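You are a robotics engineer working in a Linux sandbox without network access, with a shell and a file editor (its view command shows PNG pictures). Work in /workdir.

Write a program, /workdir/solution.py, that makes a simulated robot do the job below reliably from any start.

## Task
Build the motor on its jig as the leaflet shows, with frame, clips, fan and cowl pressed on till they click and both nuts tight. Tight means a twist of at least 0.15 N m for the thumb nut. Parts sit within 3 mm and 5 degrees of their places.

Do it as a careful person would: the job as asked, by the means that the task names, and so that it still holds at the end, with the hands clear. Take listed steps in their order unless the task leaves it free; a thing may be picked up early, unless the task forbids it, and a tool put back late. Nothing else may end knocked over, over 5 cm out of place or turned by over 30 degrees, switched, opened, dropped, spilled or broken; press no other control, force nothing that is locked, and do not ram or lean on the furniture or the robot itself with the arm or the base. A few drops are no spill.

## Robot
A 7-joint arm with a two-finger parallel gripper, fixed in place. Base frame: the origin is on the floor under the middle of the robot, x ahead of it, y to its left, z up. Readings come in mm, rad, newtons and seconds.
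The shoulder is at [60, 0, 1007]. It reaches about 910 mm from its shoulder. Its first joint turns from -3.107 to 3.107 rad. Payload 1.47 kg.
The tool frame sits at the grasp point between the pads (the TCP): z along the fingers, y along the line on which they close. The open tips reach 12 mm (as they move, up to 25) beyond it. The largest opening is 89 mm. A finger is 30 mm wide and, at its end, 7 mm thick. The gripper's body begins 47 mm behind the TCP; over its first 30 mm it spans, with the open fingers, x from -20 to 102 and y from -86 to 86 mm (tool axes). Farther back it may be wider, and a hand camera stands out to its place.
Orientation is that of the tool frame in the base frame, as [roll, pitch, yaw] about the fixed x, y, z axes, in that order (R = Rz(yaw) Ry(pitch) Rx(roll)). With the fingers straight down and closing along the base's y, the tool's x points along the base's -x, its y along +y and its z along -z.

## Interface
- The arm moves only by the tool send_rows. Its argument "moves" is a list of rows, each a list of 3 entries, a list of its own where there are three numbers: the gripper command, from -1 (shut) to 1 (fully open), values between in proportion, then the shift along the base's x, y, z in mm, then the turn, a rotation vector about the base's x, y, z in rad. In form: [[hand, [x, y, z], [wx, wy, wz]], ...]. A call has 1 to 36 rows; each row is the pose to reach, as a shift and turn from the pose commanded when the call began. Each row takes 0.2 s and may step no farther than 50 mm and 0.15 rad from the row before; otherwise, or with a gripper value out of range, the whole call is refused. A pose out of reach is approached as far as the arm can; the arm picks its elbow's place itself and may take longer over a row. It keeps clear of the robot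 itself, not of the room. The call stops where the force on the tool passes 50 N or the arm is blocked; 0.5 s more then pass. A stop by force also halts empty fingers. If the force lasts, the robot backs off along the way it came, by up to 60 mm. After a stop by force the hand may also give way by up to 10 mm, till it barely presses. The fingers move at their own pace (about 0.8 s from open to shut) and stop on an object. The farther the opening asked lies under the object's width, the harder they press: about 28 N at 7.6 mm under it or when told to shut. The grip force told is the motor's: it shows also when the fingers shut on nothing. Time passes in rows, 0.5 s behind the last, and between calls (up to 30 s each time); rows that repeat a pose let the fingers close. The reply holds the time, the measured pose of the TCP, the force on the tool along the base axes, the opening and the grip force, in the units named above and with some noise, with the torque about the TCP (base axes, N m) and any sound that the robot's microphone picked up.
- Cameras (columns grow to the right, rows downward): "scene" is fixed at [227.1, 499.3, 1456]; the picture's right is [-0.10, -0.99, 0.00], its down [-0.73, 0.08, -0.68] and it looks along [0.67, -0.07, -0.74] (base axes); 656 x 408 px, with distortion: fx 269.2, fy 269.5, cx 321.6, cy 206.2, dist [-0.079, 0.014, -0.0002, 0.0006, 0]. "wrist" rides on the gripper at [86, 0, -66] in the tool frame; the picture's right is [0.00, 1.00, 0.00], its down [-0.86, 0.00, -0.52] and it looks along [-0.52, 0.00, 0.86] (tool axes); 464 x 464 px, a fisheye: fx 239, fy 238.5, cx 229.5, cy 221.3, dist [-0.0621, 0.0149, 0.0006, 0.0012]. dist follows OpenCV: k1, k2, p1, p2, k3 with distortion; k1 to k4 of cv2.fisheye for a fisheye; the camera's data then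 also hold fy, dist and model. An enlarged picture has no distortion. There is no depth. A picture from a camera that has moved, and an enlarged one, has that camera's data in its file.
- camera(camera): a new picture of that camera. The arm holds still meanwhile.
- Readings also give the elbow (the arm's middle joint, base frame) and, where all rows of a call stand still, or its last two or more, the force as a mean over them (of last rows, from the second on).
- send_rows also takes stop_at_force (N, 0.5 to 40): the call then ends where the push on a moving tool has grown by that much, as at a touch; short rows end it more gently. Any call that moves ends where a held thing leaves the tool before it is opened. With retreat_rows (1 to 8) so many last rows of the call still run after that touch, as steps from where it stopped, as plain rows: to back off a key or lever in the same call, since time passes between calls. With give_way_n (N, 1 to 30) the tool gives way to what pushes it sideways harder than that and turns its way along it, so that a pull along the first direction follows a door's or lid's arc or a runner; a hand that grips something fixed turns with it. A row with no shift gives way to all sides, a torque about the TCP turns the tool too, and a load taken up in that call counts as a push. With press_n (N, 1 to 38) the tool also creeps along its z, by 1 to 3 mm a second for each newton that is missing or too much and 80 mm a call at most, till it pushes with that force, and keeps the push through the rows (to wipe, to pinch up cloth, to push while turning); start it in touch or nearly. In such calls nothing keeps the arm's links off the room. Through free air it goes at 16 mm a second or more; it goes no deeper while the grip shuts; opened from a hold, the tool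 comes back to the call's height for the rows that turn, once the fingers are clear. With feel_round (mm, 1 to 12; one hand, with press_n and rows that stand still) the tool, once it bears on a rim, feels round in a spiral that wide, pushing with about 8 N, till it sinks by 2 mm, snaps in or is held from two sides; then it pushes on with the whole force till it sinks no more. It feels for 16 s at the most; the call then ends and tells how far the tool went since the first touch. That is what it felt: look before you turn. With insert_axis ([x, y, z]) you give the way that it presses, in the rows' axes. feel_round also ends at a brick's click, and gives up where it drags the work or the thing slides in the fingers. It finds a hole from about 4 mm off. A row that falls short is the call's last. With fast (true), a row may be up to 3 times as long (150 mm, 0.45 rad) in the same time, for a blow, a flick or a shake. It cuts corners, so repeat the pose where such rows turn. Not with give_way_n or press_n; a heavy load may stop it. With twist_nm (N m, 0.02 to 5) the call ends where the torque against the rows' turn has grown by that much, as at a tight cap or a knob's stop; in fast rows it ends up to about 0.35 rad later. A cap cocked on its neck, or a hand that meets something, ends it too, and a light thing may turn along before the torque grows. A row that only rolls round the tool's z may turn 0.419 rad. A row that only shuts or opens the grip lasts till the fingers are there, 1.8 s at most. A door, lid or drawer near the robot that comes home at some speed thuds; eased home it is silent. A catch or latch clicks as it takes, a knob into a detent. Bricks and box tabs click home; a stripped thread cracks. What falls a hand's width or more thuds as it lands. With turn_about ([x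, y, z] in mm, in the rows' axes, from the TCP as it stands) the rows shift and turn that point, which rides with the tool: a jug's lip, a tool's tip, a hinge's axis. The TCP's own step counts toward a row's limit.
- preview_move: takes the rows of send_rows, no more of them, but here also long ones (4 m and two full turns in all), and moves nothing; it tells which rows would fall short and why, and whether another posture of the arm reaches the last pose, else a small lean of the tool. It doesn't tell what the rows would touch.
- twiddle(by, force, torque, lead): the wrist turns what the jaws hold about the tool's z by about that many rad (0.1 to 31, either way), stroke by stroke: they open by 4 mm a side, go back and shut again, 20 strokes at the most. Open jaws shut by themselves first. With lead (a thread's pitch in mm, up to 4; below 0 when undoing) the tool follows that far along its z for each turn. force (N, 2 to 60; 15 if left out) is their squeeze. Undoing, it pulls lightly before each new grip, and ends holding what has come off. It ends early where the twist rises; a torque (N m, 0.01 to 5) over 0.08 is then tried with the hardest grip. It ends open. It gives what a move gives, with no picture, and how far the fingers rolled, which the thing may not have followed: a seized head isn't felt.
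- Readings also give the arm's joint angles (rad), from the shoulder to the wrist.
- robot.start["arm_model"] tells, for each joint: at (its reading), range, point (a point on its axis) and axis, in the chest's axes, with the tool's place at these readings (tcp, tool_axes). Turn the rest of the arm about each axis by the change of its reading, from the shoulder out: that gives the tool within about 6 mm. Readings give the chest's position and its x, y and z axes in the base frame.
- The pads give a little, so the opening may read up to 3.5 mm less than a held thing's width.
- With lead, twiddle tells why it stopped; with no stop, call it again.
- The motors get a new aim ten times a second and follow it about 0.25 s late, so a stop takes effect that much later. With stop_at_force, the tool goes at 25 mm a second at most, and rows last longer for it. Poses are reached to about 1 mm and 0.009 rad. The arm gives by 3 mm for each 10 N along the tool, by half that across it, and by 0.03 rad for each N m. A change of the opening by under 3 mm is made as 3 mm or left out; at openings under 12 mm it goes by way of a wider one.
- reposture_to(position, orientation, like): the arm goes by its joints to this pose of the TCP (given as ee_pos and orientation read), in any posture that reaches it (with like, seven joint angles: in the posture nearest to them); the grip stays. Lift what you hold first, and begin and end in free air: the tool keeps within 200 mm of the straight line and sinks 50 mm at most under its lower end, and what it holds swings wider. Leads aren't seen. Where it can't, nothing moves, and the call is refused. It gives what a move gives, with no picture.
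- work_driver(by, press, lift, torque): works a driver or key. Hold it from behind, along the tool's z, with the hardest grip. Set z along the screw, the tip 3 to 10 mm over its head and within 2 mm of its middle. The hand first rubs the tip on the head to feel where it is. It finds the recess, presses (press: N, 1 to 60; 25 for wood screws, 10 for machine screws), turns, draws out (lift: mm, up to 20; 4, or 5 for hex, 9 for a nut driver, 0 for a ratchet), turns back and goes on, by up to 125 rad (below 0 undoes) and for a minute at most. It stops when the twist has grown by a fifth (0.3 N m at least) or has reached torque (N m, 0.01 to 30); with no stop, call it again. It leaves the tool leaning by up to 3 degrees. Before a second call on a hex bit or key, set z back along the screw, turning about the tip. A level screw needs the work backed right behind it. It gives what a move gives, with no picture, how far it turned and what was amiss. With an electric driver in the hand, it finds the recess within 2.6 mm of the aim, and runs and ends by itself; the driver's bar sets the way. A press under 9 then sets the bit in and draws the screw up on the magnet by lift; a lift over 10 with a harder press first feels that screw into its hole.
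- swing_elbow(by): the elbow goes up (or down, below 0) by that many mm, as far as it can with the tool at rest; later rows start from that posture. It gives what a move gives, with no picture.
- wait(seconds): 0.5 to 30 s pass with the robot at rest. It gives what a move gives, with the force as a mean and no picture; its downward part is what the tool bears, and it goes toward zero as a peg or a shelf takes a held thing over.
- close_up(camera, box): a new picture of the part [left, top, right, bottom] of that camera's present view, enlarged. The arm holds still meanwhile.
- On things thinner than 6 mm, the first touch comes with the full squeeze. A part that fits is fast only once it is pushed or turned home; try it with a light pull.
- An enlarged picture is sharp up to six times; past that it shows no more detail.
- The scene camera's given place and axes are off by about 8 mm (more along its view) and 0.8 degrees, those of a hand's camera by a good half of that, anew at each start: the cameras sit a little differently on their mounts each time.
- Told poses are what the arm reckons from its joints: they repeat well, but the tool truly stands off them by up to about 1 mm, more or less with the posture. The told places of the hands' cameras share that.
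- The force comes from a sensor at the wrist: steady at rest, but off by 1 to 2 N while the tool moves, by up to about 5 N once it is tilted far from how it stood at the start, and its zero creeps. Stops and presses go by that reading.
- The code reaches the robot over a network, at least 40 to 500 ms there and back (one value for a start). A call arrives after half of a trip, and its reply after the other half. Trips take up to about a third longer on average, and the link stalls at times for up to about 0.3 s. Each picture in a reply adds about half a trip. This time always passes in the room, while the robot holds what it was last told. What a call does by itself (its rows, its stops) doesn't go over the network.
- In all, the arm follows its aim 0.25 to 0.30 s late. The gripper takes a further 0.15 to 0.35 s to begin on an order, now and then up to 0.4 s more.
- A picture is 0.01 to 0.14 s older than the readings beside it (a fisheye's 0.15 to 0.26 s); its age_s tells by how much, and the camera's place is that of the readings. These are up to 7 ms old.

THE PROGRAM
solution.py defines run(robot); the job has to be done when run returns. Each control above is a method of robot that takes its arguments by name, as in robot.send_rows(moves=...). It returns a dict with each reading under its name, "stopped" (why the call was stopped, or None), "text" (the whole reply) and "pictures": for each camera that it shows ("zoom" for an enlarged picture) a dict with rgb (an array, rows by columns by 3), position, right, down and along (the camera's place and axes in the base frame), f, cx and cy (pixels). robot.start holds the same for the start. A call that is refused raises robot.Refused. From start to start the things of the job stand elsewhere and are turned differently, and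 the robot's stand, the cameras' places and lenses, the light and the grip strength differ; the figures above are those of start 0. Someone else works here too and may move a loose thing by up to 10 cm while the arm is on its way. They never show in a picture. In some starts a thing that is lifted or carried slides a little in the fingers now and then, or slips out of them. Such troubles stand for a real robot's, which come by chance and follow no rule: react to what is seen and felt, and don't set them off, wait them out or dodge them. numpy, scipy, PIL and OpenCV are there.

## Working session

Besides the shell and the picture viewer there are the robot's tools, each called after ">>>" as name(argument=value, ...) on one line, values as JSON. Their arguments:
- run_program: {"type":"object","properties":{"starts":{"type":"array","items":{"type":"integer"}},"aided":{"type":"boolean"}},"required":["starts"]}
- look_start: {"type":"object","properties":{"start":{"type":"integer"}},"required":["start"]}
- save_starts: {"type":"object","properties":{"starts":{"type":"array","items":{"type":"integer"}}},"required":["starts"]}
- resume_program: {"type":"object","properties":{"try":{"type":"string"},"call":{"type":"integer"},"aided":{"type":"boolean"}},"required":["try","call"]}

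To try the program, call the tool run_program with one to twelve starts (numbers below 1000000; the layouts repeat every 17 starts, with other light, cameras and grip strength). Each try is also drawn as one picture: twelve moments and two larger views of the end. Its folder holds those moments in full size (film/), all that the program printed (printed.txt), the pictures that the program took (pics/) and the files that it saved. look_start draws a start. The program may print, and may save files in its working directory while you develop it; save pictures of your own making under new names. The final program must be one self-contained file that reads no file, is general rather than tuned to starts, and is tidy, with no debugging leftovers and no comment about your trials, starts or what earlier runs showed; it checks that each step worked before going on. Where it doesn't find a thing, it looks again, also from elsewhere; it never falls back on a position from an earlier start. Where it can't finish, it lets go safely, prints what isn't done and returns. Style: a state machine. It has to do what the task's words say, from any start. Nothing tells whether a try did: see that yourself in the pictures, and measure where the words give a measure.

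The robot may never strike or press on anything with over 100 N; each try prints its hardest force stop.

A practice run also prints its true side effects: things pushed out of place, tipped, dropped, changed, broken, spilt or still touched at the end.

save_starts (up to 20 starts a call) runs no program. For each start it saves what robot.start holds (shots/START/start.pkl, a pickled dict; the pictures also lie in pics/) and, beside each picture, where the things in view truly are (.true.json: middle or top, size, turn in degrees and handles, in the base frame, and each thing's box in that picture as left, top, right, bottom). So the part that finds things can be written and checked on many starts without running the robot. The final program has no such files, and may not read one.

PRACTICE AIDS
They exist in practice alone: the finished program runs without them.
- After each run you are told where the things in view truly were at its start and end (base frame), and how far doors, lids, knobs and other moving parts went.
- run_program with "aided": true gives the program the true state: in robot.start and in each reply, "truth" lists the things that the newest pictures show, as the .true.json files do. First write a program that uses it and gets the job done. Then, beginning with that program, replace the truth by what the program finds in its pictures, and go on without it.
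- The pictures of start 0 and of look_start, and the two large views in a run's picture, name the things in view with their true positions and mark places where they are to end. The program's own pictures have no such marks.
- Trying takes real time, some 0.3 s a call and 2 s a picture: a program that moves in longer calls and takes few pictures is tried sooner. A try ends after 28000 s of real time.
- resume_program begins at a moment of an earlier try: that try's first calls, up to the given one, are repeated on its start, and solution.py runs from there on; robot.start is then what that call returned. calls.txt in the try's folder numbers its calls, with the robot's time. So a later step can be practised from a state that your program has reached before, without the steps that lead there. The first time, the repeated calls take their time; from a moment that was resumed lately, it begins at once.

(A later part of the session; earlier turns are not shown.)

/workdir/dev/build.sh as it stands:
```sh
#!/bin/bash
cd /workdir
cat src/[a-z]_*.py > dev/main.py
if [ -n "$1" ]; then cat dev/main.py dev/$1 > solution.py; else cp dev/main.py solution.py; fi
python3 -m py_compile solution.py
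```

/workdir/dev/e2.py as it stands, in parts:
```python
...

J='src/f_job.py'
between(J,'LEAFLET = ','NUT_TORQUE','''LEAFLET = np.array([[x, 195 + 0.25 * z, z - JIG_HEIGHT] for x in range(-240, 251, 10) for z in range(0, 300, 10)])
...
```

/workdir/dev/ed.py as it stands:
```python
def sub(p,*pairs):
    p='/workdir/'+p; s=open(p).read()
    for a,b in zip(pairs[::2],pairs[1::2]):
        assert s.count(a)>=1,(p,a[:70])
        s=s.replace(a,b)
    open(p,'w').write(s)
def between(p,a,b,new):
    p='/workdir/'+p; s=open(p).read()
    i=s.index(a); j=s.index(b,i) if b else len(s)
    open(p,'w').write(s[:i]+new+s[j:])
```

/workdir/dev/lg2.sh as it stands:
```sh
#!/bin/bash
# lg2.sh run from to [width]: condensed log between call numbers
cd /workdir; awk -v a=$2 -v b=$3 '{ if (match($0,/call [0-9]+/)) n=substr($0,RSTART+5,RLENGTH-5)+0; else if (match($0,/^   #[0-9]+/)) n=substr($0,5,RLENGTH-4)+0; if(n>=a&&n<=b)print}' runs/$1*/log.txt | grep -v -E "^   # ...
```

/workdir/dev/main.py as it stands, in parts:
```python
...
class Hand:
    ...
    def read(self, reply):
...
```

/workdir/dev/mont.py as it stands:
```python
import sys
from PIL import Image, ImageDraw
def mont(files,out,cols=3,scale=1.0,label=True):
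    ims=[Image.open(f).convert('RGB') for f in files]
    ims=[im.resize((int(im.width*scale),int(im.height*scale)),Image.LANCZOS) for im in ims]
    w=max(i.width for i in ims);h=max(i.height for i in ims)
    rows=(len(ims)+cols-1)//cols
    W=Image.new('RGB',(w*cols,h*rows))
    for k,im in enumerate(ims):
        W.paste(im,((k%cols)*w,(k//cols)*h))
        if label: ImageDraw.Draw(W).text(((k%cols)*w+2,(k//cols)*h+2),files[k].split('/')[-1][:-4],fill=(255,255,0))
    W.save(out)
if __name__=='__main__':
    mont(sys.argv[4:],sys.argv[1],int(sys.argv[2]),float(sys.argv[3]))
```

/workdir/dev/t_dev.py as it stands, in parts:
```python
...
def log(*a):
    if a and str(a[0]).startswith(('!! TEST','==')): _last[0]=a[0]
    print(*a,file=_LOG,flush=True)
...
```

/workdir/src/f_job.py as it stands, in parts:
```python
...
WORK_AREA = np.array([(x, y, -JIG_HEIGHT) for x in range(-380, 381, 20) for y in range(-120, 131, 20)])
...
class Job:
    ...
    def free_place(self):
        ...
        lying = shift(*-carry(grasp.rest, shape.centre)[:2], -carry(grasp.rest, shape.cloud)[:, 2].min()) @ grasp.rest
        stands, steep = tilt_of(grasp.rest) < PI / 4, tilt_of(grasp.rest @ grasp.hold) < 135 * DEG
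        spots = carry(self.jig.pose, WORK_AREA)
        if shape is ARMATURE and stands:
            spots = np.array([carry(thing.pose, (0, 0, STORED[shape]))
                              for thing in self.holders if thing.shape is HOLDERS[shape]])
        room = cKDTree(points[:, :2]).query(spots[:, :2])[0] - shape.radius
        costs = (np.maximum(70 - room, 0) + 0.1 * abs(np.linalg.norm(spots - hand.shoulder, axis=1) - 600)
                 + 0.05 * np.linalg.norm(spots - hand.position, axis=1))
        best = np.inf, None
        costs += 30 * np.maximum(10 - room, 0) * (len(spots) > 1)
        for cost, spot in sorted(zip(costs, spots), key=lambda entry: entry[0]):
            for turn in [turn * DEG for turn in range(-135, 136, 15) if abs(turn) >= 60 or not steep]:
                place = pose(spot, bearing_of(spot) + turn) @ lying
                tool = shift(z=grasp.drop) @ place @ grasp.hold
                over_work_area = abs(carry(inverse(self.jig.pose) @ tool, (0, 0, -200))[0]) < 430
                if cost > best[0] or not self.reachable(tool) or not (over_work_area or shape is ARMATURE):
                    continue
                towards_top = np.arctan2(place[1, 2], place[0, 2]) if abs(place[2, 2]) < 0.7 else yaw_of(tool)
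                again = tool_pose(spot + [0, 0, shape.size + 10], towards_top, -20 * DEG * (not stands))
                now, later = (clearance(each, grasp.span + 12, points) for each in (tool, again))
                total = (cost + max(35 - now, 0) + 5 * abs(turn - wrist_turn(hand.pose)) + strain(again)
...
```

```bash
cd /workdir; dev/lg2.sh 027_start24 167 190 150; echo; dev/lg2.sh 027_start24 228 262 150; echo; dev/lg2.sh 027_start16 303 375 150 | grep -v "^ #"
```

```text
!! SETBACK bring the armature was lost or held up on the way
 slip [0. 0. 0.] [-0. 0. -0.]
== 5 armature search call 169 real 308
 identify at [-196.41 47.54 -33.68] 12s [0.52, 0.52, 0.52, 0.49, 0.48, 0.46, 0.46, 0.46] tilt 90 bottom 0.2
 fit 0175_5_armature s0.43 n577 J[-280.94 53.08 -16.52] yaw92.0 up[57.26 2.02]
 grasp at [500.51 427.59 771.39] wrist -87 tilt 25 room 13 cost 57 span 34.6 TURN to 0 slant 65 drop 0.0
 fit 0177_6_armature s0.12 n537 J[-274.78 40.73 -16.57] yaw98.4 up[56.69 8.33]
!! SETBACK approach the armature is not where it was
== 5 armature search call 178 real 334
 #179 24 t394 p[-150.3 58.5 268.8] F[ 0.1 -0.1 -0.1] w89.0 out of reach, approached as far as the arm can: row 12 (row 12: the arm is stretched; short
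 #181 reposture_to t398 p[-164.5 -128.3 325.6] F[ 0.1 -0.1 0.2] w89.0
 identify at [-118.09 67.58 -33.68] 13s [0.68, 0.68, 0.66, 0.64, 0.64, 0.63, 0.63, 0.62] tilt 90 bottom -0.2
 fit 0187_8_armature s0.61 n498 J[-192.6 41.54 -17.19] yaw111.1 up[53.44 20.67]
 grasp at [551.36 391.61 773.51] wrist -62 tilt 10 room 9 cost 50 span 34.6 TURN to 0 slant 80 drop 0.0
 fit 0189_9_armature s0.65 n551 J[-192.76 41.35 -16.78] yaw111.8 up[53.19 21.3 ]

 identify at [102.33 -28.07 -33.68] 5s [0.84, 0.79, 0.78, 0.42, 0.33, 0.32, 0.31, 0.3] tilt 159 bottom -0.5
 fit 0233_2_brushpla s0.79 n377 J[126.57 -24.48 -14.45] yaw-154.8 up[ 8.82 -18.23]
 grasp at [668.84 150.57 775.64] wrist -37 tilt 23 room 9 cost 69 span 58.0 TURN to 90 slant 80 drop 0.0
 fit 0235_3_brushpla s0.81 n342 J[126.41 -24.47 -14.14] yaw-154.7 up[ 8.51 -17.63]
 #239 8 {'stop': 6} t546 p[127.4 -19.5 1.4] F[ 1.2 -0.1 -0.3] w70.1
== 6 brush plate set_down call 241 real 427
 fit 0244_4_brushpla s0.34 n316 J[-377.09 -119.59 32.93] yaw92.3 up[-56.79 7.63]
 fit 0244_5_brushpla s0.73 n321 J[-377.81 -118.77 31.87] yaw19.5 up[-56.81 7.45]
 #246 5 {'stop': 4} t569 p[-359.2 -122.3 22.8] F[ 0.8 -1.6 3.8] w57.9
 grasp at [224.94 458.46 805.73] wrist 57 tilt 25 room 74 cost 40 span 55.2 TURN to 0 slant 65 drop 0.0
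 #250 reposture_to t579 p[-324.4 -147. 326.1] F[0.2 0.1 0.1] w67.8
 fit 0252_6_brushpla s0.02 n483 J[-375.53 -117.08 20.06] yaw-118.0 up[-55.76 13.2 ]
!! SETBACK approach the brush plate is not where it was
== 6 brush plate search call 253 real 444
 identify at [-351.3 -201.02 -33.68] 3s [0.86, 0.86, 0.86, 0.86, 0.86, 0.85, 0.85, 0.85] tilt 0 bottom -0.8
 fit 0259_8_brushpla s0.86 n496 J[-353.9 -207.9 -34.62] yaw78.0 up[-0.32 0.02]
 grasp at [196.65 357.86 761.75] wrist -16 tilt 0 room 76 cost 10 span 58.0
 fit 0261_9_brushpla s0.91 n226 J[-354.39 -207.6 -34.12] yaw78.1 up[0.02 0.02]
 #262 7 {'stop': 6} t605 p[-354.2 -207.8 -11.8] F[0.2 0. 0.3] w70.1

== 10 clip search call 304 real 507
 identify at [ 42.75 -93.69 -33.85] 11s [0.85, 0.79, 0.76, 0.75, 0.71, 0.67, 0.66, 0.66] tilt 91 bottom -1.2
 fit 0310_3_clip s0.55 n182 J[ 56.35 -88.24 -25.33] yaw66.2 up[-56.63 -8.68]
 grasp at [577.14 147.31 769.78] wrist -52 tilt 29 room 7 cost 109 span 13.1 TURN to 90 slant 30 drop 0.1
 fit 0312_4_clip s0.72 n195 J[ 60.12 -88.03 -24.62] yaw177.3 up[-56.76 -7.78]
 fit 0316_5_clip s0.71 n196 J[ 59.97 -87.97 -24.76] yaw174.0 up[-56.82 -7.28]
== 10 clip set_down call 320 real 552
 fit 0322_6_clip s0.59 n87 J[-110.14 -125.52 -12.67] yaw-11.1 up[-52.08 23.87]
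 fit 0322_7_clip s0.56 n101 J[-114.43 -123.75 -13.71] yaw-75.1 up[-51.82 24.45]
 grasp at [418.45 270.27 769.46] wrist 73 tilt 30 room 18 cost 35 span 13.1 TURN to 0 slant 60 drop 0.0
 fit 0329_8_clip s0.64 n143 J[-115.51 -121.54 -24.6 ] yaw43.3 up[-51.92 24.22]
 fit 0333_9_clip s0.71 n142 J[-119.28 -119.85 -24.62] yaw-5.2 up[-51.72 24.63]
== 10 clip set_down call 339 real 583
 fit 0341_0_clip s0.73 n42 J[-140.64 -119.23 -21.97] yaw143.0 up[ 0.04 -0.56]
 fit 0341_1_clip s0.87 n54 J[-141.99 -118.72 -27.73] yaw142.6 up[ 7.23 -4.34]
 grasp at [407.01 268.5 768.7 ] wrist -30 tilt 0 room 34 cost 1 span 19.0
 fit 0347_2_clip s0.62 n90 J[-140.6 -121.38 -34.11] yaw142.8 up[-0.03 -0.03]
!! SETBACK approach the clip is not where it was
== 10 clip search call 348 real 595
 identify at [-139.85 -121. -33.85] 12s [0.86, 0.85, 0.84, 0.83, 0.81, 0.78, 0.76, 0.76] tilt 91 bottom 0.1
 fit 0354_4_clip s0.73 n171 J[-145.25 -115.45 -24.02] yaw157.8 up[ 45.56 -34.73]
 grasp at [413.25 248.64 769.53] wrist -118 tilt 31 room 39 cost 47 span 13.1 TURN to 0 slant 60 drop 0.0
 fit 0356_5_clip s0.99 n143 J[-146.76 -114.13 -24.5 ] yaw-19.6 up[ 45.75 -34.49]
== 10 clip set_down call 361 real 618
 fit 0363_6_clip s1.00 n41 J[-178.96 -119.74 -21.54] yaw-2.4 up[-0.08 -0.65]
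 grasp at [379.66 295.19 768.7 ] wrist 0 tilt 0 room 54 cost 1 span 19.0
 fit 0371_7_clip s0.96 n90 J[-180.04 -120.48 -34.45] yaw178.2 up[-0. -0.01]
== 10 clip bring call 374 real 637
 fit 0376_8_clip s0.83 n36 J[ -0.93 -65.46 134.1 ] yaw179.3 up[ 0.15 -0.05]
 fit 0376_9_clip s0.80 n37 J[ -0.97 -65.46 134.08] yaw179.6 up[ 0.11 -0.18]
 fit 0377_0_brushpla s0.70 n159 J[ 1.38 0.97 69.49] yaw-1.6 up[-0.06 -0.01]
 slip [-0.02 -0.13 0.02] [ 0.16 0.04 -1.12]
```

```bash
cd /workdir/dev; cat > p1.py <<'E'
from ed import *
sub('src/f_job.py','''                 + 0.05 * np.linalg.norm(spots - hand.position, axis=1))
        best = np.inf, None
        costs += 30 * np.maximum(10 - room, 0) * (len(spots) > 1)
''','''                 + 0.05 * np.linalg.norm(spots - hand.position, axis=1))
        if len(spots) > 1:
            near_edge = np.maximum(2 * shape.size - 140 - WORK_AREA[:, 1], 0)
            costs += 30 * np.maximum(10 - room, 0) + (not stands) * near_edge
        best = np.inf, None
''')
E
PYTHONPATH=. python3 p1.py; ./build.sh t_dev.py; python3 x7.py | cut -c1-22,120-; echo '{"until":99,"slips":5,"among":[1,3,4,5,6,9,10,11,13,14,15,16,17,18]}' > cfg.json
```

```text
sleeve   (90, 0)       -2. 16.] 1.4s 2.2s [-340.  -80.] 62
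magnet   (90, 0)      . 16. 27.] 2.7s 0.9s [-180.  -60.] -62
magnet   (-90, 0)      16. 19.] 4.2s 2.1s [-380. -100.] 62
brush    (0, 90)       0. 15.] 1.1s 2.2s [-340.  -80.] 63
clip     (90, 0)      . -1. 17.] 0.6s 2.1s [-340.  -80.] 62
clip     (0, 90)       -0. 21.] 0.5s 2.2s [-340.  -80.] 62
clip     (180, 0)      0.  8. 10.] 0.7s 1.9s [-340.  -80.] 62
thumb nut(90, 0)      . -6. 17.] 0.8s 2.3s [-300.  -80.] 62
thumb nut(180, 0)     .  4.  9.] 0.6s 1.8s [-260.  -60.] -62
brush    (90, 0)       -1. 17.] 1.1s 2.4s [-340.  -80.] 62
fan      (180, 0)     0. -8.  7.] 1.5s 1.3s [-260.  -80.] -62
fan      (90, 0)      0. -8. 15.] 1.3s 2.1s [-340. -100.] 61
cowl     (90, 0)      -0. -8. 17.] 1.9s 1.8s [-340. -100.] 61
brush pla(180, 0)     2.   0.   4.] 0.8s 0.4s [-200.  -40.] -62
fan end s(180, 0)     2.  -0.   9.] 1.0s 0.4s [-200.  -40.] -62
armature (76, 0)      0. -8. 76.] 1.4s 0.1s [-325.   49.] 0
frame (90, 0, 12) none
armature (90, 0)      . -8. 80.] 1.4s 0.0s [-325.   49.] -61
armature (101, 0)     . -7. 82.] 1.3s 0.0s [-325.   49.] 61
cowl     (180, 0)     -0. -12.  16.] 2.4s 0.7s [-180.  -60.] -62
bearing  (90, 0)       -6. 15.] 1.5s 2.2s [-300.  -80.] 62
drive end(180, 0)     . -0. 16.] 1.9s 0.4s [-200.  -40.] -61
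```

>>> run_program(starts=[25,26,27,28,29,30,31,32])

```text
start 25: the program ran to its end; ended at 1664 s after 712 calls; force stops 0; side effects: none; picture: runs/028_start25/film.png
truly, at the start (base frame, mm): drive end shield middle [346.0, 308.0, 752.0], turned -31.0 degrees; small ball bearing middle [765.0, 197.0, 762.0], turned -45.0 degrees; small ball bearing middle [804.0, 158.0, 762.0], turned -45.0 degrees; curved magnet middle [222.0, 390.0, 767.0], turned -47.0 degrees; curved magnet middle [383.0, 431.0, 767.0], turned 116.0 degrees; small armature middle [400.0, 520.0, 821.0], turned -45.0 degrees; brush plate middle [861.0, 101.0, 764.0], turned -45.0 degrees; small carbon brush middle [525.0, 115.0, 747.0], turned -61.0 degrees; spacer sleeve middle [714.0, 64.0, 750.0], turned -37.0 degrees; small carbon brush middle [618.0, 17.0, 747.0], turned -51.0 degrees; spacer sleeve middle [755.0, -33.0, 750.0], turned -19.0 degrees; fan end shield middle [456.0, 363.0, 748.0], turned -47.0 degrees; motor frame middle [606.0, 403.0, 795.0], turned -36.0 degrees; brush clip middle [479.0, 102.0, 748.0], turned -51.0 degrees; thumb nut middle [702.0, 9.0, 747.0], turned -55.0 degrees; brush clip middle [570.0, 90.0, 748.0], turned -11.0 degrees
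truly, at the end (base frame, mm): drive end shield middle [594.0, 255.0, 786.0], turned -46.0 degrees; small ball bearing middle [733.0, 241.0, 753.0], turned 173.0 degrees; small armature middle [594.0, 255.0, 827.0], turned -151.0 degrees; brush plate middle [594.0, 255.0, 850.0], turned -46.0 degrees; small carbon brush middle [580.0, 242.0, 857.0], turned -47.0 degrees; spacer sleeve middle [624.0, 224.0, 860.0], turned -79.0 degrees; spacer sleeve middle [565.0, 286.0, 860.0], turned -50.0 degrees; fan end shield middle [456.0, 363.0, 748.0], turned -47.0 degrees; motor frame middle [594.0, 255.0, 839.0], turned -46.0 degrees; brush clip middle [579.0, 241.0, 859.0], turned -46.0 degrees; thumb nut middle [702.0, 9.0, 747.0], turned -55.0 degrees; brush clip middle [609.0, 269.0, 859.0], turned -46.0 degrees; thumb nut middle [859.0, -5.0, 747.0], turned -25.0 degrees; cooling fan middle [717.0, 274.0, 747.0], turned -58.0 degrees; fan cowl middle [782.0, 30.0, 752.0], turned -47.0 degrees
test drop step 1 bearing call 68 row 8/22
  step 1 done after 1 setbacks
test drop step 3 magnet call 128 row 5/43
  step 3 done after 1 setbacks
  step 4 done after 1 setbacks
  s11 insert #335: sleeve does not go in
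  step 11 done after 1 setbacks
  s13 pick #376: fingers met something on their way to th
  s13 pick #395: fingers met something on their way to th
  s13 pick #409: fingers met something on their way to th
  s13 choose #486: earing is to be had
  s13 choose #563: earing is to be had
  s13 pick #575: fingers met something on their way to th
  s13 pick #587: fingers met something on their way to th
  s13 pick #600: fingers met something on their way to th
  s13 pick #610: fingers met something on their way to th
  s13 pick #621: fingers met something on their way to th
  s13 pick #633: fingers met something on their way to th
  s13 choose #710: earing is to be had
Not done: bearing, fan end shield, thumb nut, thumb nut, fan, cowl ().
built 13 real 1307

start 26: the program ran to its end; ended at 1454 s after 588 calls; force stops 0; side effects: none; picture: runs/028_start26/film.png
truly, at the start (base frame, mm): drive end shield middle [400.0, 240.0, 752.0], turned -32.0 degrees; small ball bearing middle [765.0, 197.0, 762.0], turned -45.0 degrees; small ball bearing middle [804.0, 158.0, 762.0], turned -45.0 degrees; curved magnet middle [288.0, 321.0, 767.0], turned -28.0 degrees; curved magnet middle [295.0, 417.0, 767.0], turned 134.0 degrees; small armature middle [400.0, 520.0, 821.0], turned -45.0 degrees; brush plate middle [861.0, 101.0, 764.0], turned -45.0 degrees; small carbon brush middle [656.0, 117.0, 747.0], turned -54.0 degrees; spacer sleeve middle [661.0, -37.0, 750.0], turned -67.0 degrees; small carbon brush middle [591.0, -11.0, 747.0], turned -13.0 degrees; spacer sleeve middle [732.0, -97.0, 750.0], turned -51.0 degrees; fan end shield middle [477.0, 364.0, 748.0], turned -25.0 degrees; motor frame middle [607.0, 378.0, 795.0], turned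 -36.0 degrees; brush clip middle [577.0, 68.0, 748.0], turned -40.0 degrees; thumb nut middle [713.0, 20.0, 747.0], turned -46.0 degrees; brush clip middle [704.0, 90.0, 748.0], turned -29.0 degrees
truly, at the end (base frame, mm): drive end shield middle [594.0, 255.0, 786.0], turned -46.0 degrees; brush plate middle [594.0, 254.0, 850.0], turned -46.0 degrees; spacer sleeve middle [565.0, 286.0, 860.0], turned -113.0 degrees; fan end shield middle [595.0, 255.0, 878.0], turned 134.0 degrees; motor frame middle [594.0, 255.0, 839.0], turned -46.0 degrees; thumb nut middle [624.0, 224.0, 889.0], turned -116.0 degrees; thumb nut middle [564.0, 285.0, 889.0], turned 69.0 degrees; cooling fan middle [595.0, 255.0, 891.0], turned -93.0 degrees; fan cowl middle [595.0, 255.0, 894.0], turned -108.0 degrees; leaflet middle [754.0, 521.0, 873.0], turned -45.0 degrees
test drop step 4 magnet call 135 row 6/46
  step 4 done after 1 setbacks
test drop step 13 bearing call 333 row 11/32
  step 13 done after 1 setbacks
test drop step 14 fan end shield call 367 row 0/45
  step 14 done after 1 setbacks
test drop step 16 thumb nut call 441 row 9/42
  step 16 done after 3 setbacks
test drop step 18 cowl call 551 row 5/36
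  step 18 done after 1 setbacks
The motor is built.
built 19 real 1313

start 27: the program ran to its end; ended at 1897 s after 684 calls; force stops 0; side effects: none; picture: runs/028_start27/film.png
truly, at the start (base frame, mm): drive end shield middle [357.0, 316.0, 752.0], turned -48.0 degrees; small ball bearing middle [765.0, 197.0, 762.0], turned -45.0 degrees; small ball bearing middle [804.0, 158.0, 762.0], turned -45.0 degrees; curved magnet middle [381.0, 370.0, 767.0], turned -40.0 degrees; curved magnet middle [302.0, 284.0, 767.0], turned 124.0 degrees; small armature middle [400.0, 520.0, 821.0], turned -45.0 degrees; brush plate middle [861.0, 101.0, 764.0], turned -45.0 degrees; small carbon brush middle [505.0, 114.0, 747.0], turned -33.0 degrees; spacer sleeve middle [633.0, -35.0, 750.0], turned -51.0 degrees; spacer sleeve middle [709.0, -65.0, 750.0], turned -25.0 degrees; fan end shield middle [461.0, 372.0, 748.0], turned -41.0 degrees; motor frame middle [547.0, 447.0, 795.0], turned -63.0 degrees; thumb nut middle [708.0, 2.0, 747.0], turned -31.0 degrees; brush clip middle [630.0, 75.0, 748.0], turned -76.0 degrees; thumb nut middle [793.0, -2.0, 747.0], turned -32.0 degrees; cooling fan middle [673.0, 127.0, 747.0], turned -56.0 degrees
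truly, at the end (base frame, mm): drive end shield middle [595.0, 254.0, 786.0], turned -46.0 degrees; brush plate middle [595.0, 255.0, 850.0], turned -46.0 degrees; fan end shield middle [595.0, 254.0, 878.0], turned -46.0 degrees; motor frame middle [595.0, 254.0, 839.0], turned 134.0 degrees; thumb nut middle [625.0, 224.0, 889.0], turned -89.0 degrees; thumb nut middle [565.0, 285.0, 889.0], turned -94.0 degrees; cooling fan middle [595.0, 255.0, 891.0], turned -116.0 degrees; fan cowl middle [595.0, 254.0, 894.0], turned -96.0 degrees; leaflet middle [787.0, 470.0, 873.0], turned -44.0 degrees
  step 0 done after 1 setbacks
  s3 pick #126: magnet did not come up with the fingers
  step 3 done after 1 setbacks
test drop step 4 magnet call 162 row 16/44
  step 4 done after 2 setbacks
test drop step 5 armature call 216 row 12/33
  s5 pick #264: armature did not come up with the finger
  step 5 done after 4 setbacks
test drop step 10 clip call 380 row 1/41
  step 10 done after 2 setbacks
test drop step 13 bearing call 474 row 7/32
  step 13 done after 2 setbacks
  s14 approach #519: fan end shield is not where it was
  step 14 done after 1 setbacks
test drop step 16 thumb nut call 586 row 1/40
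  step 16 done after 1 setbacks
The motor is built.
built 19 real 1636

start 28: the program ran to its end; ended at 2465 s after 983 calls; force stops 0; side effects: none; picture: runs/028_start28/film.png
truly, at the start (base frame, mm): drive end shield middle [439.0, 206.0, 752.0], turned -45.0 degrees; small ball bearing middle [765.0, 197.0, 762.0], turned -45.0 degrees; small ball bearing middle [804.0, 158.0, 762.0], turned -45.0 degrees; curved magnet middle [290.0, 370.0, 767.0], turned -42.0 degrees; curved magnet middle [300.0, 306.0, 767.0], turned 115.0 degrees; small armature middle [400.0, 520.0, 821.0], turned -45.0 degrees; brush plate middle [861.0, 101.0, 764.0], turned -45.0 degrees; small carbon brush middle [532.0, 170.0, 747.0], turned -38.0 degrees; spacer sleeve middle [645.0, -34.0, 750.0], turned -65.0 degrees; small carbon brush middle [596.0, 23.0, 747.0], turned -70.0 degrees; spacer sleeve middle [674.0, -72.0, 750.0], turned -54.0 degrees; fan end shield middle [418.0, 392.0, 748.0], turned -73.0 degrees; motor frame middle [568.0, 410.0, 795.0], turned -24.0 degrees; brush clip middle [704.0, 105.0, 748.0], turned -56.0 degrees; thumb nut middle [697.0, 31.0, 747.0], turned -61.0 degrees; brush clip middle [663.0, 5.0, 748.0], turned -36.0 degrees
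truly, at the end (base frame, mm): drive end shield middle [595.0, 254.0, 786.0], turned -46.0 degrees; brush plate middle [595.0, 254.0, 850.0], turned -46.0 degrees; spacer sleeve middle [565.0, 285.0, 860.0], turned -165.0 degrees; fan end shield middle [595.0, 255.0, 878.0], turned 134.0 degrees; motor frame middle [595.0, 254.0, 839.0], turned -46.0 degrees; brush clip middle [580.0, 240.0, 859.0], turned -46.0 degrees; thumb nut middle [565.0, 285.0, 889.0], turned 57.0 degrees; thumb nut middle [625.0, 223.0, 889.0], turned -75.0 degrees; cooling fan middle [595.0, 255.0, 891.0], turned -134.0 degrees; fan cowl middle [595.0, 255.0, 894.0], turned -99.0 degrees; leaflet middle [731.0, 514.0, 873.0], turned -45.0 degrees
test drop step 1 bearing call 70 row 0/22
  step 1 done after 1 setbacks
test drop step 3 magnet call 129 row 1/32
  step 3 done after 1 setbacks
  s4 insert #188: magnet does not go in
  s4 recover #190: magnet does not show in the fingers
  step 4 done after 3 setbacks
test drop step 6 brush plate call 241 row 3/34
  step 6 done after 2 setbacks
  s8 approach #309: brush is not where it was
  step 8 done after 1 setbacks
test drop step 9 clip call 341 row 16/28
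  step 9 done after 1 setbacks
  step 10 done after 2 setbacks
test drop step 11 sleeve call 437 row 3/33
  step 11 done after 3 setbacks
  s12 choose #604: leeve is to be had
  s12 choose #747: leeve is to be had
  step 12 done after 5 setbacks
  s16 bring #874: thumb nut was lost or held up on the way
  step 16 done after 2 setbacks
The motor is built.
built 19 real 1871

start 29: the program ran to its end; ended at 1831 s after 697 calls; force stops 0; side effects: none; picture: runs/028_start29/film.png
truly, at the start (base frame, mm): drive end shield middle [397.0, 244.0, 752.0], turned -33.0 degrees; small ball bearing middle [765.0, 197.0, 762.0], turned -45.0 degrees; small ball bearing middle [804.0, 158.0, 762.0], turned -45.0 degrees; curved magnet middle [224.0, 370.0, 767.0], turned -29.0 degrees; curved magnet middle [399.0, 338.0, 767.0], turned 134.0 degrees; small armature middle [400.0, 520.0, 821.0], turned -45.0 degrees; brush plate middle [861.0, 101.0, 764.0], turned -45.0 degrees; small carbon brush middle [559.0, 51.0, 747.0], turned -16.0 degrees; spacer sleeve middle [586.0, -6.0, 750.0], turned -52.0 degrees; small carbon brush middle [598.0, 67.0, 747.0], turned -10.0 degrees; spacer sleeve middle [671.0, -52.0, 750.0], turned -80.0 degrees; fan end shield middle [463.0, 401.0, 748.0], turned -31.0 degrees; motor frame middle [541.0, 468.0, 795.0], turned -48.0 degrees; brush clip middle [685.0, 90.0, 748.0], turned -78.0 degrees; thumb nut middle [683.0, 5.0, 747.0], turned -46.0 degrees; brush clip middle [594.0, 141.0, 748.0], turned -46.0 degrees
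truly, at the end (base frame, mm): drive end shield middle [594.0, 254.0, 786.0], turned -46.0 degrees; brush plate middle [594.0, 255.0, 849.0], turned -46.0 degrees; spacer sleeve middle [565.0, 285.0, 860.0], turned -98.0 degrees; spacer sleeve middle [624.0, 224.0, 860.0], turned -125.0 degrees; fan end shield middle [594.0, 254.0, 878.0], turned -46.0 degrees; motor frame middle [594.0, 254.0, 839.0], turned 134.0 degrees; thumb nut middle [564.0, 285.0, 889.0], turned 172.0 degrees; thumb nut middle [624.0, 224.0, 889.0], turned -143.0 degrees; cooling fan middle [595.0, 254.0, 891.0], turned -73.0 degrees; fan cowl middle [594.0, 254.0, 894.0], turned -128.0 degrees; leaflet middle [808.0, 486.0, 873.0], turned -46.0 degrees
test drop step 3 magnet call 116 row 0/45
  step 3 done after 1 setbacks
test drop step 6 brush plate call 191 row 5/35
  step 6 done after 1 setbacks
test drop step 9 clip call 271 row 12/27
  step 9 done after 1 setbacks
test drop step 10 clip call 323 row 11/26
  step 10 done after 2 setbacks
  s13 approach #392: bearing is not where it was
  step 13 done after 3 setbacks
test drop step 15 thumb nut call 506 row 0/32
  step 15 done after 1 setbacks
  step 16 done after 1 setbacks
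  s18 insert #637: cowl does not go in
  s18 check #669: cowl does not go home
  step 18 done after 2 setbacks
The motor is built.
built 19 real 1624

start 30: the program ran to its end; ended at 1601 s after 562 calls; force stops 0; side effects: none; picture: runs/028_start30/film.png
truly, at the start (base frame, mm): drive end shield middle [423.0, 248.0, 752.0], turned -42.0 degrees; small ball bearing middle [765.0, 197.0, 762.0], turned -45.0 degrees; small ball bearing middle [804.0, 158.0, 762.0], turned -45.0 degrees; curved magnet middle [251.0, 349.0, 767.0], turned -38.0 degrees; curved magnet middle [305.0, 410.0, 767.0], turned 160.0 degrees; small armature middle [400.0, 520.0, 821.0], turned -45.0 degrees; brush plate middle [861.0, 101.0, 764.0], turned -45.0 degrees; small carbon brush middle [541.0, 95.0, 747.0], turned -49.0 degrees; spacer sleeve middle [657.0, -21.0, 750.0], turned -42.0 degrees; small carbon brush middle [611.0, -20.0, 747.0], turned -7.0 degrees; spacer sleeve middle [678.0, -68.0, 750.0], turned -45.0 degrees; fan end shield middle [444.0, 370.0, 748.0], turned -62.0 degrees; motor frame middle [512.0, 445.0, 795.0], turned -43.0 degrees; brush clip middle [571.0, 120.0, 748.0], turned -63.0 degrees; thumb nut middle [682.0, 6.0, 747.0], turned -53.0 degrees; brush clip middle [715.0, 80.0, 748.0], turned -25.0 degrees
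truly, at the end (base frame, mm): drive end shield middle [595.0, 255.0, 786.0], turned -46.0 degrees; brush plate middle [595.0, 255.0, 850.0], turned -46.0 degrees; spacer sleeve middle [625.0, 224.0, 860.0], turned -118.0 degrees; fan end shield middle [595.0, 255.0, 878.0], turned 134.0 degrees; motor frame middle [595.0, 255.0, 839.0], turned -46.0 degrees; thumb nut middle [625.0, 224.0, 889.0], turned -123.0 degrees; brush clip middle [580.0, 240.0, 859.0], turned -46.0 degrees; thumb nut middle [565.0, 285.0, 889.0], turned -100.0 degrees; cooling fan middle [595.0, 255.0, 891.0], turned -76.0 degrees; fan cowl middle [595.0, 255.0, 894.0], turned -94.0 degrees; leaflet middle [811.0, 457.0, 873.0], turned -29.0 degrees
test drop step 1 bearing call 67 row 10/21
  step 1 done after 1 setbacks
test drop step 6 brush plate call 192 row 15/34
  step 6 done after 1 setbacks
test drop step 11 sleeve call 318 row 11/36
  step 11 done after 1 setbacks
test drop step 14 fan end shield call 390 row 12/41
  step 14 done after 1 setbacks
test drop step 18 cowl call 526 row 6/35
  step 18 done after 1 setbacks
The motor is built.
built 19 real 1370

start 31: the program ran to its end; ended at 1688 s after 647 calls; force stops 0; side effects: none; picture: runs/028_start31/film.png
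truly, at the start (base frame, mm): drive end shield middle [360.0, 284.0, 752.0], turned -42.0 degrees; small ball bearing middle [765.0, 197.0, 762.0], turned -45.0 degrees; small ball bearing middle [804.0, 158.0, 762.0], turned -45.0 degrees; curved magnet middle [287.0, 354.0, 767.0], turned -15.0 degrees; curved magnet middle [295.0, 428.0, 767.0], turned 143.0 degrees; small armature middle [400.0, 520.0, 821.0], turned -45.0 degrees; brush plate middle [861.0, 101.0, 764.0], turned -45.0 degrees; small carbon brush middle [545.0, 48.0, 747.0], turned -61.0 degrees; spacer sleeve middle [664.0, -63.0, 750.0], turned -45.0 degrees; small carbon brush middle [602.0, 34.0, 747.0], turned -16.0 degrees; spacer sleeve middle [735.0, -108.0, 750.0], turned -10.0 degrees; fan end shield middle [403.0, 354.0, 748.0], turned -48.0 degrees; motor frame middle [523.0, 412.0, 795.0], turned -41.0 degrees; brush clip middle [546.0, 102.0, 748.0], turned -58.0 degrees; thumb nut middle [692.0, 14.0, 747.0], turned -65.0 degrees; brush clip middle [599.0, 90.0, 748.0], turned -44.0 degrees
truly, at the end (base frame, mm): drive end shield middle [595.0, 254.0, 786.0], turned -46.0 degrees; brush plate middle [595.0, 255.0, 850.0], turned -46.0 degrees; spacer sleeve middle [566.0, 285.0, 860.0], turned 92.0 degrees; fan end shield middle [595.0, 254.0, 878.0], turned 134.0 degrees; motor frame middle [595.0, 254.0, 839.0], turned -46.0 degrees; thumb nut middle [565.0, 285.0, 889.0], turned 70.0 degrees; thumb nut middle [625.0, 223.0, 889.0], turned -114.0 degrees; cooling fan middle [595.0, 254.0, 891.0], turned -129.0 degrees; fan cowl middle [595.0, 254.0, 894.0], turned -93.0 degrees; leaflet middle [669.0, 487.0, 873.0], turned -43.0 degrees
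test drop step 9 clip call 236 row 0/25
  step 9 done after 1 setbacks
  step 10 done after 2 setbacks
test drop step 11 sleeve call 332 row 7/38
  step 11 done after 1 setbacks
  step 12 done after 1 setbacks
test drop step 14 fan end shield call 424 row 0/45
  step 14 done after 1 setbacks
test drop step 15 thumb nut call 458 row 10/30
  step 15 done after 1 setbacks
  step 16 done after 2 setbacks
test drop step 18 cowl call 609 row 0/33
  step 18 done after 1 setbacks
The motor is built.
built 19 real 1458

start 32: the program ran to its end; ended at 1648 s after 649 calls; force stops 0; side effects: none; picture: runs/028_start32/film.png
truly, at the start (base frame, mm): drive end shield middle [375.0, 267.0, 752.0], turned -19.0 degrees; small ball bearing middle [765.0, 197.0, 762.0], turned -45.0 degrees; small ball bearing middle [804.0, 158.0, 762.0], turned -45.0 degrees; curved magnet middle [325.0, 502.0, 767.0], turned -66.0 degrees; curved magnet middle [334.0, 412.0, 767.0], turned 105.0 degrees; small armature middle [400.0, 520.0, 821.0], turned -45.0 degrees; brush plate middle [861.0, 101.0, 764.0], turned -45.0 degrees; small carbon brush middle [583.0, 28.0, 747.0], turned -12.0 degrees; spacer sleeve middle [793.0, 23.0, 750.0], turned -42.0 degrees; small carbon brush middle [659.0, -31.0, 747.0], turned -14.0 degrees; spacer sleeve middle [686.0, -77.0, 750.0], turned -57.0 degrees; fan end shield middle [457.0, 374.0, 748.0], turned -45.0 degrees; motor frame middle [516.0, 460.0, 795.0], turned -36.0 degrees; brush clip middle [589.0, 81.0, 748.0], turned -3.0 degrees; thumb nut middle [687.0, 19.0, 747.0], turned -48.0 degrees; brush clip middle [617.0, 9.0, 748.0], turned -58.0 degrees
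truly, at the end (base frame, mm): drive end shield middle [594.0, 255.0, 786.0], turned -45.0 degrees; brush plate middle [594.0, 255.0, 850.0], turned -45.0 degrees; fan end shield middle [594.0, 255.0, 878.0], turned -45.0 degrees; motor frame middle [594.0, 255.0, 839.0], turned -45.0 degrees; thumb nut middle [624.0, 225.0, 889.0], turned -117.0 degrees; thumb nut middle [563.0, 286.0, 889.0], turned -105.0 degrees; cooling fan middle [594.0, 256.0, 891.0], turned -89.0 degrees; fan cowl middle [594.0, 255.0, 894.0], turned -86.0 degrees; leaflet middle [792.0, 465.0, 873.0], turned -56.0 degrees
test drop step 1 bearing call 68 row 8/22
  s1 pick #98: fingers did not close on the bearing
  step 1 done after 2 setbacks
test drop step 3 magnet call 153 row 4/38
  step 3 done after 2 setbacks
test drop step 4 magnet call 217 row 11/43
  step 4 done after 2 setbacks
test drop step 6 brush plate call 280 row 1/34
  step 6 done after 1 setbacks
  s13 choose #445: fingers cannot get at the bearing
  step 13 done after 1 setbacks
  s14 approach #478: fan end shield is not where it was
  step 14 done after 1 setbacks
test drop step 15 thumb nut call 509 row 15/36
  step 15 done after 1 setbacks
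The motor is built.
built 19 real 1419
```

```bash
cd /workdir; dev/lg2.sh 028_start25 362 412 170; ls runs/028_start25/ov | sed -n '/^037[0-9]/p;/^038/p;/^039/p'
```

```text
 #363 14 {'stop': 5} t807 p[-43.4 0.7 145.8] F[ 0. 0. -0.3] w15.0 stopped in row 4:
 #364 2 {'pres': 10, 'feel': 3, 'inse': [0, 0, -1]} t812 p[-42.5 1.1 103.6] F[-0.6 0. 0.4] w15.0 the tool went since the first touch: [0.6, -0.7, -27.2] stopped in row 2:
== 12 sleeve check call 366 real 646
 fit 0372_1_sleeve s0.97 n98 J[-43.3 1.1 75.18] yaw179.2 up[ 0.17 -0.25]
 fit 0372_3_sleeve s0.97 n98 J[-43.3 1.1 75.18] yaw179.2 up[ 0.17 -0.25]
== 12 sleeve count_in call 372 real 650
 grasp at [729.78 220.7 770.72] wrist -116 tilt 25 room -4 cost 177 span 26.0 TURN to 0 slant 65 drop 0.0
 fit 0374_4_bearing s0.84 n316 J[105.73 91.41 -21.36] yaw37.5 up[ 34.87 -45.46]
 #376 8 {'stop': 6} t853 p[124.5 71.3 2.4] F[ 0.4 -0.2 -0.3] w38.4 stopped in row 8:
!! SETBACK pick the fingers met something on their way to the bearing
== 13 bearing search call 377 real 685
 #378 29 t857 p[121.8 68.7 259.4] F[ 1.2 0.2 -1.1] w88.4 out of reach, approached as far as the arm can: row 8 (row 8: the arm is stretched; short by 1.0 mm and 0.105 rad
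 #380 reposture_to t863 p[ -2.5 -174.5 325.9] F[ 0. 0.2 -0.4] w88.4
 identify at [108.51 91.88 -34.17] 3s [0.76, 0.7, 0.69, 0.54, 0.54, 0.49, 0.49, 0.47] tilt 89 bottom -0.1
 fit 0386_6_bearing s0.54 n162 J[110.67 84.81 -21.13] yaw-143.5 up[-34.11 46.02]
 grasp at [729.87 222.54 770.88] wrist -117 tilt 31 room -3 cost 200 span 26.0 TURN to 0 slant 60 drop 2.7
 #387 28 t899 p[183.7 16. 184.7] F[ 0.5 0.6 -0.4] w38.1 out of reach, approached as far as the arm can: row 4 (row 4: the arm is stretched; short by 4.0 mm and 0.087 rad)
 #389 reposture_to t903 p[ 40.6 -199.9 325.5] F[ 0.4 0.1 -0.2] w38.1
 fit 0391_7_bearing s0.83 n319 J[105.65 91.75 -21.17] yaw37.4 up[ 34.83 -45.49]
 #395 8 {'stop': 6} t918 p[121.5 72.4 2.5] F[ 0.9 0. -0.2] w38.1 stopped in row 7:
!! SETBACK pick the fingers met something on their way to the bearing
== 13 bearing search call 396 real 738
 #397 30 t922 p[119.1 68.6 259.2] F[ 1.4 -0.3 -0.9] w88.4 out of reach, approached as far as the arm can: row 9 (row 9: the arm is stretched; short by 1.0 mm and 0.14 rad
 #399 reposture_to t928 p[ -3.8 -174.1 325.5] F[ 0.2 0.4 -0.3] w88.4
 identify at [108.51 91.88 -34.17] 3s [0.72, 0.66, 0.64, 0.63, 0.61, 0.59, 0.44, 0.4] tilt 92 bottom -1.1
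 fit 0405_9_bearing s0.60 n293 J[110.88 84.41 -21.86] yaw-142.0 up[-35.24 45.12]
 grasp at [731.54 233.79 771.2 ] wrist 64 tilt 2 room -3 cost 199 span 26.0 TURN to 90 slant 0 drop 0.0
 fit 0407_0_bearing s0.59 n160 J[105.48 91.35 -21.09] yaw37.6 up[ 34.92 -45.39]
 #409 10 {'stop': 6} t969 p[112.6 82.3 4.6] F[-0.3 0.3 0.8] w38.4 stopped in row 9:
!! SETBACK pick the fingers met something on their way to the bearing
== 13 bearing search call 410 real 782
0372_0_sleeve.jpg
0372_1_sleeve.jpg
0372_2_sleeve.jpg
0372_3_sleeve.jpg
0374_4_bearing.jpg
0386_5_bearing.jpg
0386_6_bearing.jpg
0391_7_bearing.jpg
```

```bash
cd /workdir; dev/lg2.sh 028_start25 66 100 170 | grep -v "^ #"; dev/lg2.sh 028_start25 412 712 150 | grep -v "^ #" | grep -A3 -E "identify at \[ ?(1[0-9][0-9]|9[0-9])" | grep -E "fit|grasp|identify" | head -50; python3 dev/mont.py pics/m.png 3 0.7 runs/028_start25/ov/{0374_4,0386_6,0391_7}*
```

```text
== 1 bearing bring call 68 real 167
!! TEST DROP at row 8 of 22
!! SETBACK bring the bearing was lost or held up on the way
 slip [0. 0. 0.] [ 0. -0. 0.]
== 1 bearing search call 71 real 170
 identify at [109.82 93.85 -34.17] 2s [0.66, 0.63, 0.62, 0.55, 0.48, 0.47, 0.44, 0.42] tilt 90 bottom -0.3
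 fit 0077_0_bearing s0.55 n161 J[110.65 84.75 -21.32] yaw-142.7 up[-34.74 45.56]
 grasp at [799.44 160.89 789. ] wrist -27 tilt 12 room 5 cost 31 span 26.0
 fit 0079_1_bearing s0.97 n155 J[217.12 79.71 -16.32] yaw29.9 up[-0. 0.]
== 1 bearing bring call 84 real 205
 fit 0086_2_bearing s1.00 n138 J[-45.09 0.02 32.15] yaw-0.2 up[ 0.22 -0.04]
 fit 0087_3_driveend s0.95 n218 J[ 0.09 -0.64 -0.61] yaw-0.2 up[ 0. -0.]
 slip [-0.05 -0.11 -0.16] [-0.14 -0.1 -0. ]
== 1 bearing insert call 87 real 211
== 1 bearing check call 92 real 215
 fit 0098_5_bearing s0.99 n131 J[ 0.13 -0.04 7.72] yaw-0.2 up[0.1 0.13]
 fit 0098_7_bearing s0.99 n131 J[ 0.13 -0.04 7.72] yaw-0.2 up[0.1 0.13]
== 1 bearing count_in call 98 real 219
 grasp at [605.34 405.06 808.28] wrist -72 tilt 0 room 25 cost 20 span 58.0
 fit 0100_8_frame s0.85 n381 J[-97.03 113.54 -34.2 ] yaw9.0 up[ 0.02 -0. ]
 identify at [107.44 90.82 -34.17] 2s [0.67, 0.6, 0.59, 0.52, 0.49, 0.48, 0.48, 0.42] tilt 90 bottom 0.1
 fit 0416_2_bearing s0.52 n162 J[110.86 84.63 -20.85] yaw-143.5 up[-34.06 46.07]
 identify at [262.32 98.91 -34.17] 2s [0.42, 0.29, 0.26, 0.21, 0.2, 0.2, 0.17, 0.16] tilt 83 bottom -9.7
 fit 0420_4_bearing s0.24 n161 J[263. 113.45 -30.84] yaw174.4 up[ 2.05 56.8 ]
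 identify at [107.44 90.82 -34.17] 2s [0.64, 0.62, 0.6, 0.59, 0.57, 0.46, 0.45, 0.41] tilt 90 bottom -0.6
 fit 0493_6_bearing s0.55 n293 J[110.83 84.81 -21.57] yaw-142.2 up[-35.15 45.25]
 identify at [261.26 97.85 -34.17] 2s [0.32, 0.32, 0.31, 0.3, 0.27, 0.26, 0.24, 0.24] tilt 112 bottom 8.3
 fit 0497_8_bearing s0.32 n126 J[280.16 93.87 -10.73] yaw-145.6 up[-33.66 41.09]
 identify at [108.51 91.88 -34.17] 4s [0.71, 0.64, 0.57, 0.49, 0.47, 0.47, 0.46, 0.36] tilt 90 bottom -0.2
 fit 0570_0_bearing s0.57 n162 J[110.53 84.79 -21.13] yaw-143.7 up[-33.95 46.15]
 grasp at [731.29 233.26 771.06] wrist 62 tilt 0 room -3 cost 224 span 26.0 TURN to 90 slant 0 drop 0.0
 fit 0572_1_bearing s0.74 n292 J[110.37 84.96 -21.09] yaw-142.5 up[-34.85 45.48]
 identify at [107.44 90.82 -34.17] 2s [0.65, 0.63, 0.6, 0.58, 0.57, 0.56, 0.54, 0.46] tilt 92 bottom -0.7
 fit 0582_3_bearing s0.56 n293 J[110.66 84.58 -21.38] yaw-142.0 up[-35.28 45.09]
 grasp at [748.23 240.72 771.02] wrist -26 tilt 6 room -3 cost 217 span 8.0 TURN to 90 slant 5 drop 0.0
 fit 0584_4_bearing s0.79 n184 J[111.23 84.93 -20.57] yaw-139.8 up[-36.87 43.68]
 identify at [108.51 91.88 -34.17] 2s [0.68, 0.66, 0.65, 0.56, 0.54, 0.53, 0.52, 0.44] tilt 89 bottom -0.2
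 fit 0594_6_bearing s0.56 n162 J[110.42 84.84 -21.19] yaw-143.3 up[-34.24 45.92]
 grasp at [745.83 240.09 771.02] wrist -28 tilt 25 room -4 cost 234 span 8.0 TURN to 90 slant 25 drop 0.0
 fit 0596_7_bearing s0.79 n184 J[103.87 90.68 -20.67] yaw36.8 up[ 34.26 -45.87]
 identify at [108.51 91.88 -34.17] 2s [0.63, 0.6, 0.59, 0.58, 0.55, 0.54, 0.54, 0.45] tilt 91 bottom -0.6
 fit 0607_9_bearing s0.54 n292 J[110.54 84.7 -21.56] yaw-141.8 up[-35.4 45.05]
 grasp at [732.52 242.72 770.87] wrist 63 tilt 29 room -4 cost 238 span 26.0 TURN to 90 slant 30 drop 0.0
 fit 0609_0_bearing s0.77 n292 J[110.5 85.25 -20.97] yaw-141.8 up[-35.4 45.05]
 identify at [108.51 91.88 -34.17] 2s [0.65, 0.65, 0.61, 0.52, 0.51, 0.49, 0.47, 0.47] tilt 90 bottom -0.2
 fit 0617_2_bearing s0.52 n162 J[111.04 84.73 -21.18] yaw-143.3 up[-34.27 45.92]
 grasp at [732.91 241.75 770.97] wrist -28 tilt 0 room -4 cost 244 span 8.0 TURN to 90 slant 0 drop 0.0
 fit 0619_3_bearing s0.90 n117 J[110.84 85.05 -21.04] yaw-142.6 up[-34.82 45.5 ]
 identify at [108.5 89.76 -34.17] 3s [0.72, 0.62, 0.62, 0.62, 0.6, 0.58, 0.51, 0.38] tilt 92 bottom -0.9
 fit 0628_5_bearing s0.57 n293 J[110.71 84.69 -21.61] yaw-142.0 up[-35.29 45.09]
 grasp at [748.33 240.75 771.01] wrist -26 tilt 6 room -3 cost 236 span 8.0 TURN to 90 slant 5 drop 0.0
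 fit 0630_6_bearing s0.73 n130 J[111.12 85.26 -20.88] yaw-140.6 up[-36.37 44.25]
 identify at [108.5 89.76 -34.17] 2s [0.71, 0.68, 0.63, 0.52, 0.51, 0.5, 0.45, 0.44] tilt 90 bottom 0.3
 fit 0640_8_bearing s0.44 n162 J[110.86 85.06 -20.72] yaw-142.4 up[-34.99 45.37]
 identify at [261.26 97.85 -34.17] 2s [0.31, 0.19, 0.18, 0.18, 0.17, 0.17, 0.17, 0.17] tilt 104 bottom -8.4
 fit 0644_0_bearing s0.18 n142 J[267.15 91.69 -27.89] yaw82.0 up[55.35 -6.13]
```

View /workdir/pics/m.png

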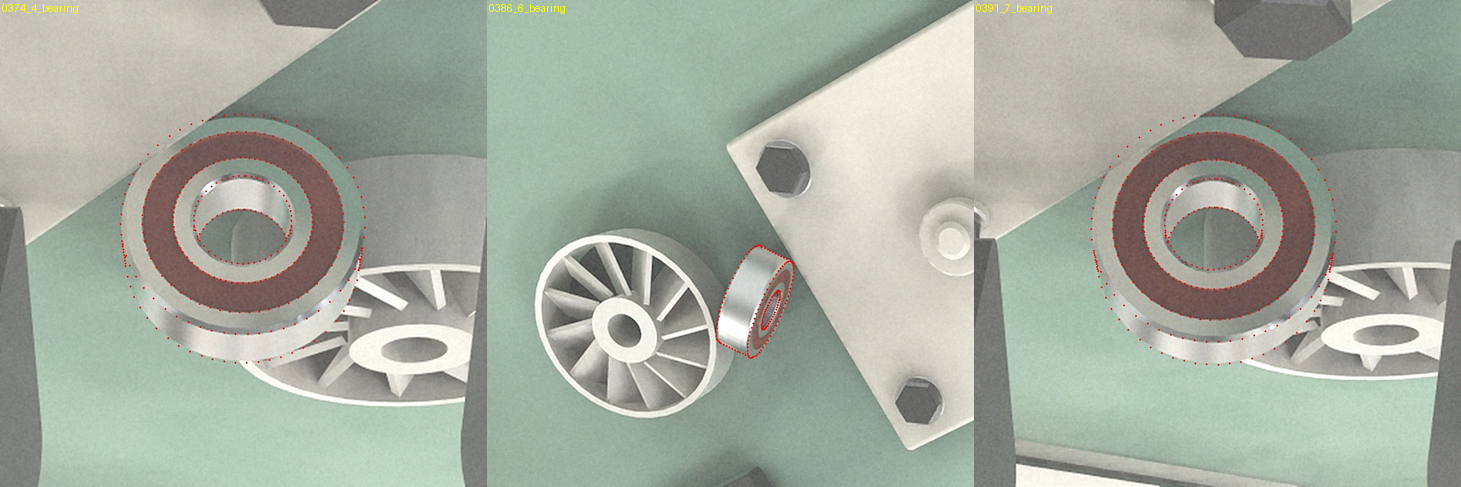

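```bash
cd /workdir; cat > dev/x19.py <<'E'
import re,glob,sys,collections
R=collections.defaultdict(list)
for f in sorted(glob.glob('/workdir/runs/02[1-9]*/log.txt')+glob.glob('/workdir/runs/03*/log.txt')):
    L=open(f).read().splitlines()
    for i,l in enumerate(L):
        m=re.match(r'\s+grasp at .*room (\S+) cost (\d+)',l)
        if not m: continue
        name=L[i+1].split()[2]
        out='?'
        for x in L[i+1:i+30]:
            if x.startswith('!! SETBACK pick'): out='met' if 'met' in x else 'close' if 'close' in x else 'up'; break
            if x.startswith('!! SETBACK appr'): break
            if x.startswith('==') and x.split()[-5] in('bring','set_down'): out='ok'; break
        r=float(m[1]); k=max(min(r,4),-6)
        if out!='?': R[k+0].append((out,name,'T' if 'TURN' in l else ''))
for k in sorted(R): print(k,len(R[k]),dict(collections.Counter(o for o,_,_ in R[k])),' '.join(f'{n[:4]}{t}:{o}' for o,n,t in R[k] if k<1)[:260])
E
python3 dev/x19.py
```

```text
-6 6 {'ok': 2, 'met': 4} brus:ok armaT:met armaT:met armaT:met armaT:met armaT:ok
-4.0 8 {'met': 7, 'close': 1} brusT:met brusT:close slee:met slee:met bearT:met bearT:met bearT:met bearT:met
-3.0 5 {'met': 5} bearT:met bearT:met bearT:met bearT:met bearT:met
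-2.0 3 {'met': 1, 'ok': 2} brusT:met brusT:ok drivT:ok
-1.0 2 {'ok': 2} armaT:ok thumT:ok
0.0 12 {'met': 5, 'ok': 6, 'up': 1} bear:met bear:met bear:met bear:met bear:met fram:ok brusT:ok bearT:ok bearT:up bear:ok bearT:ok bearT:ok
1.0 10 {'ok': 6, 'met': 2, 'close': 2} 
2.0 13 {'ok': 11, 'close': 1, 'met': 1} 
3.0 38 {'ok': 37, 'met': 1} 
4 663 {'ok': 634, 'close': 23, 'up': 6} 
```

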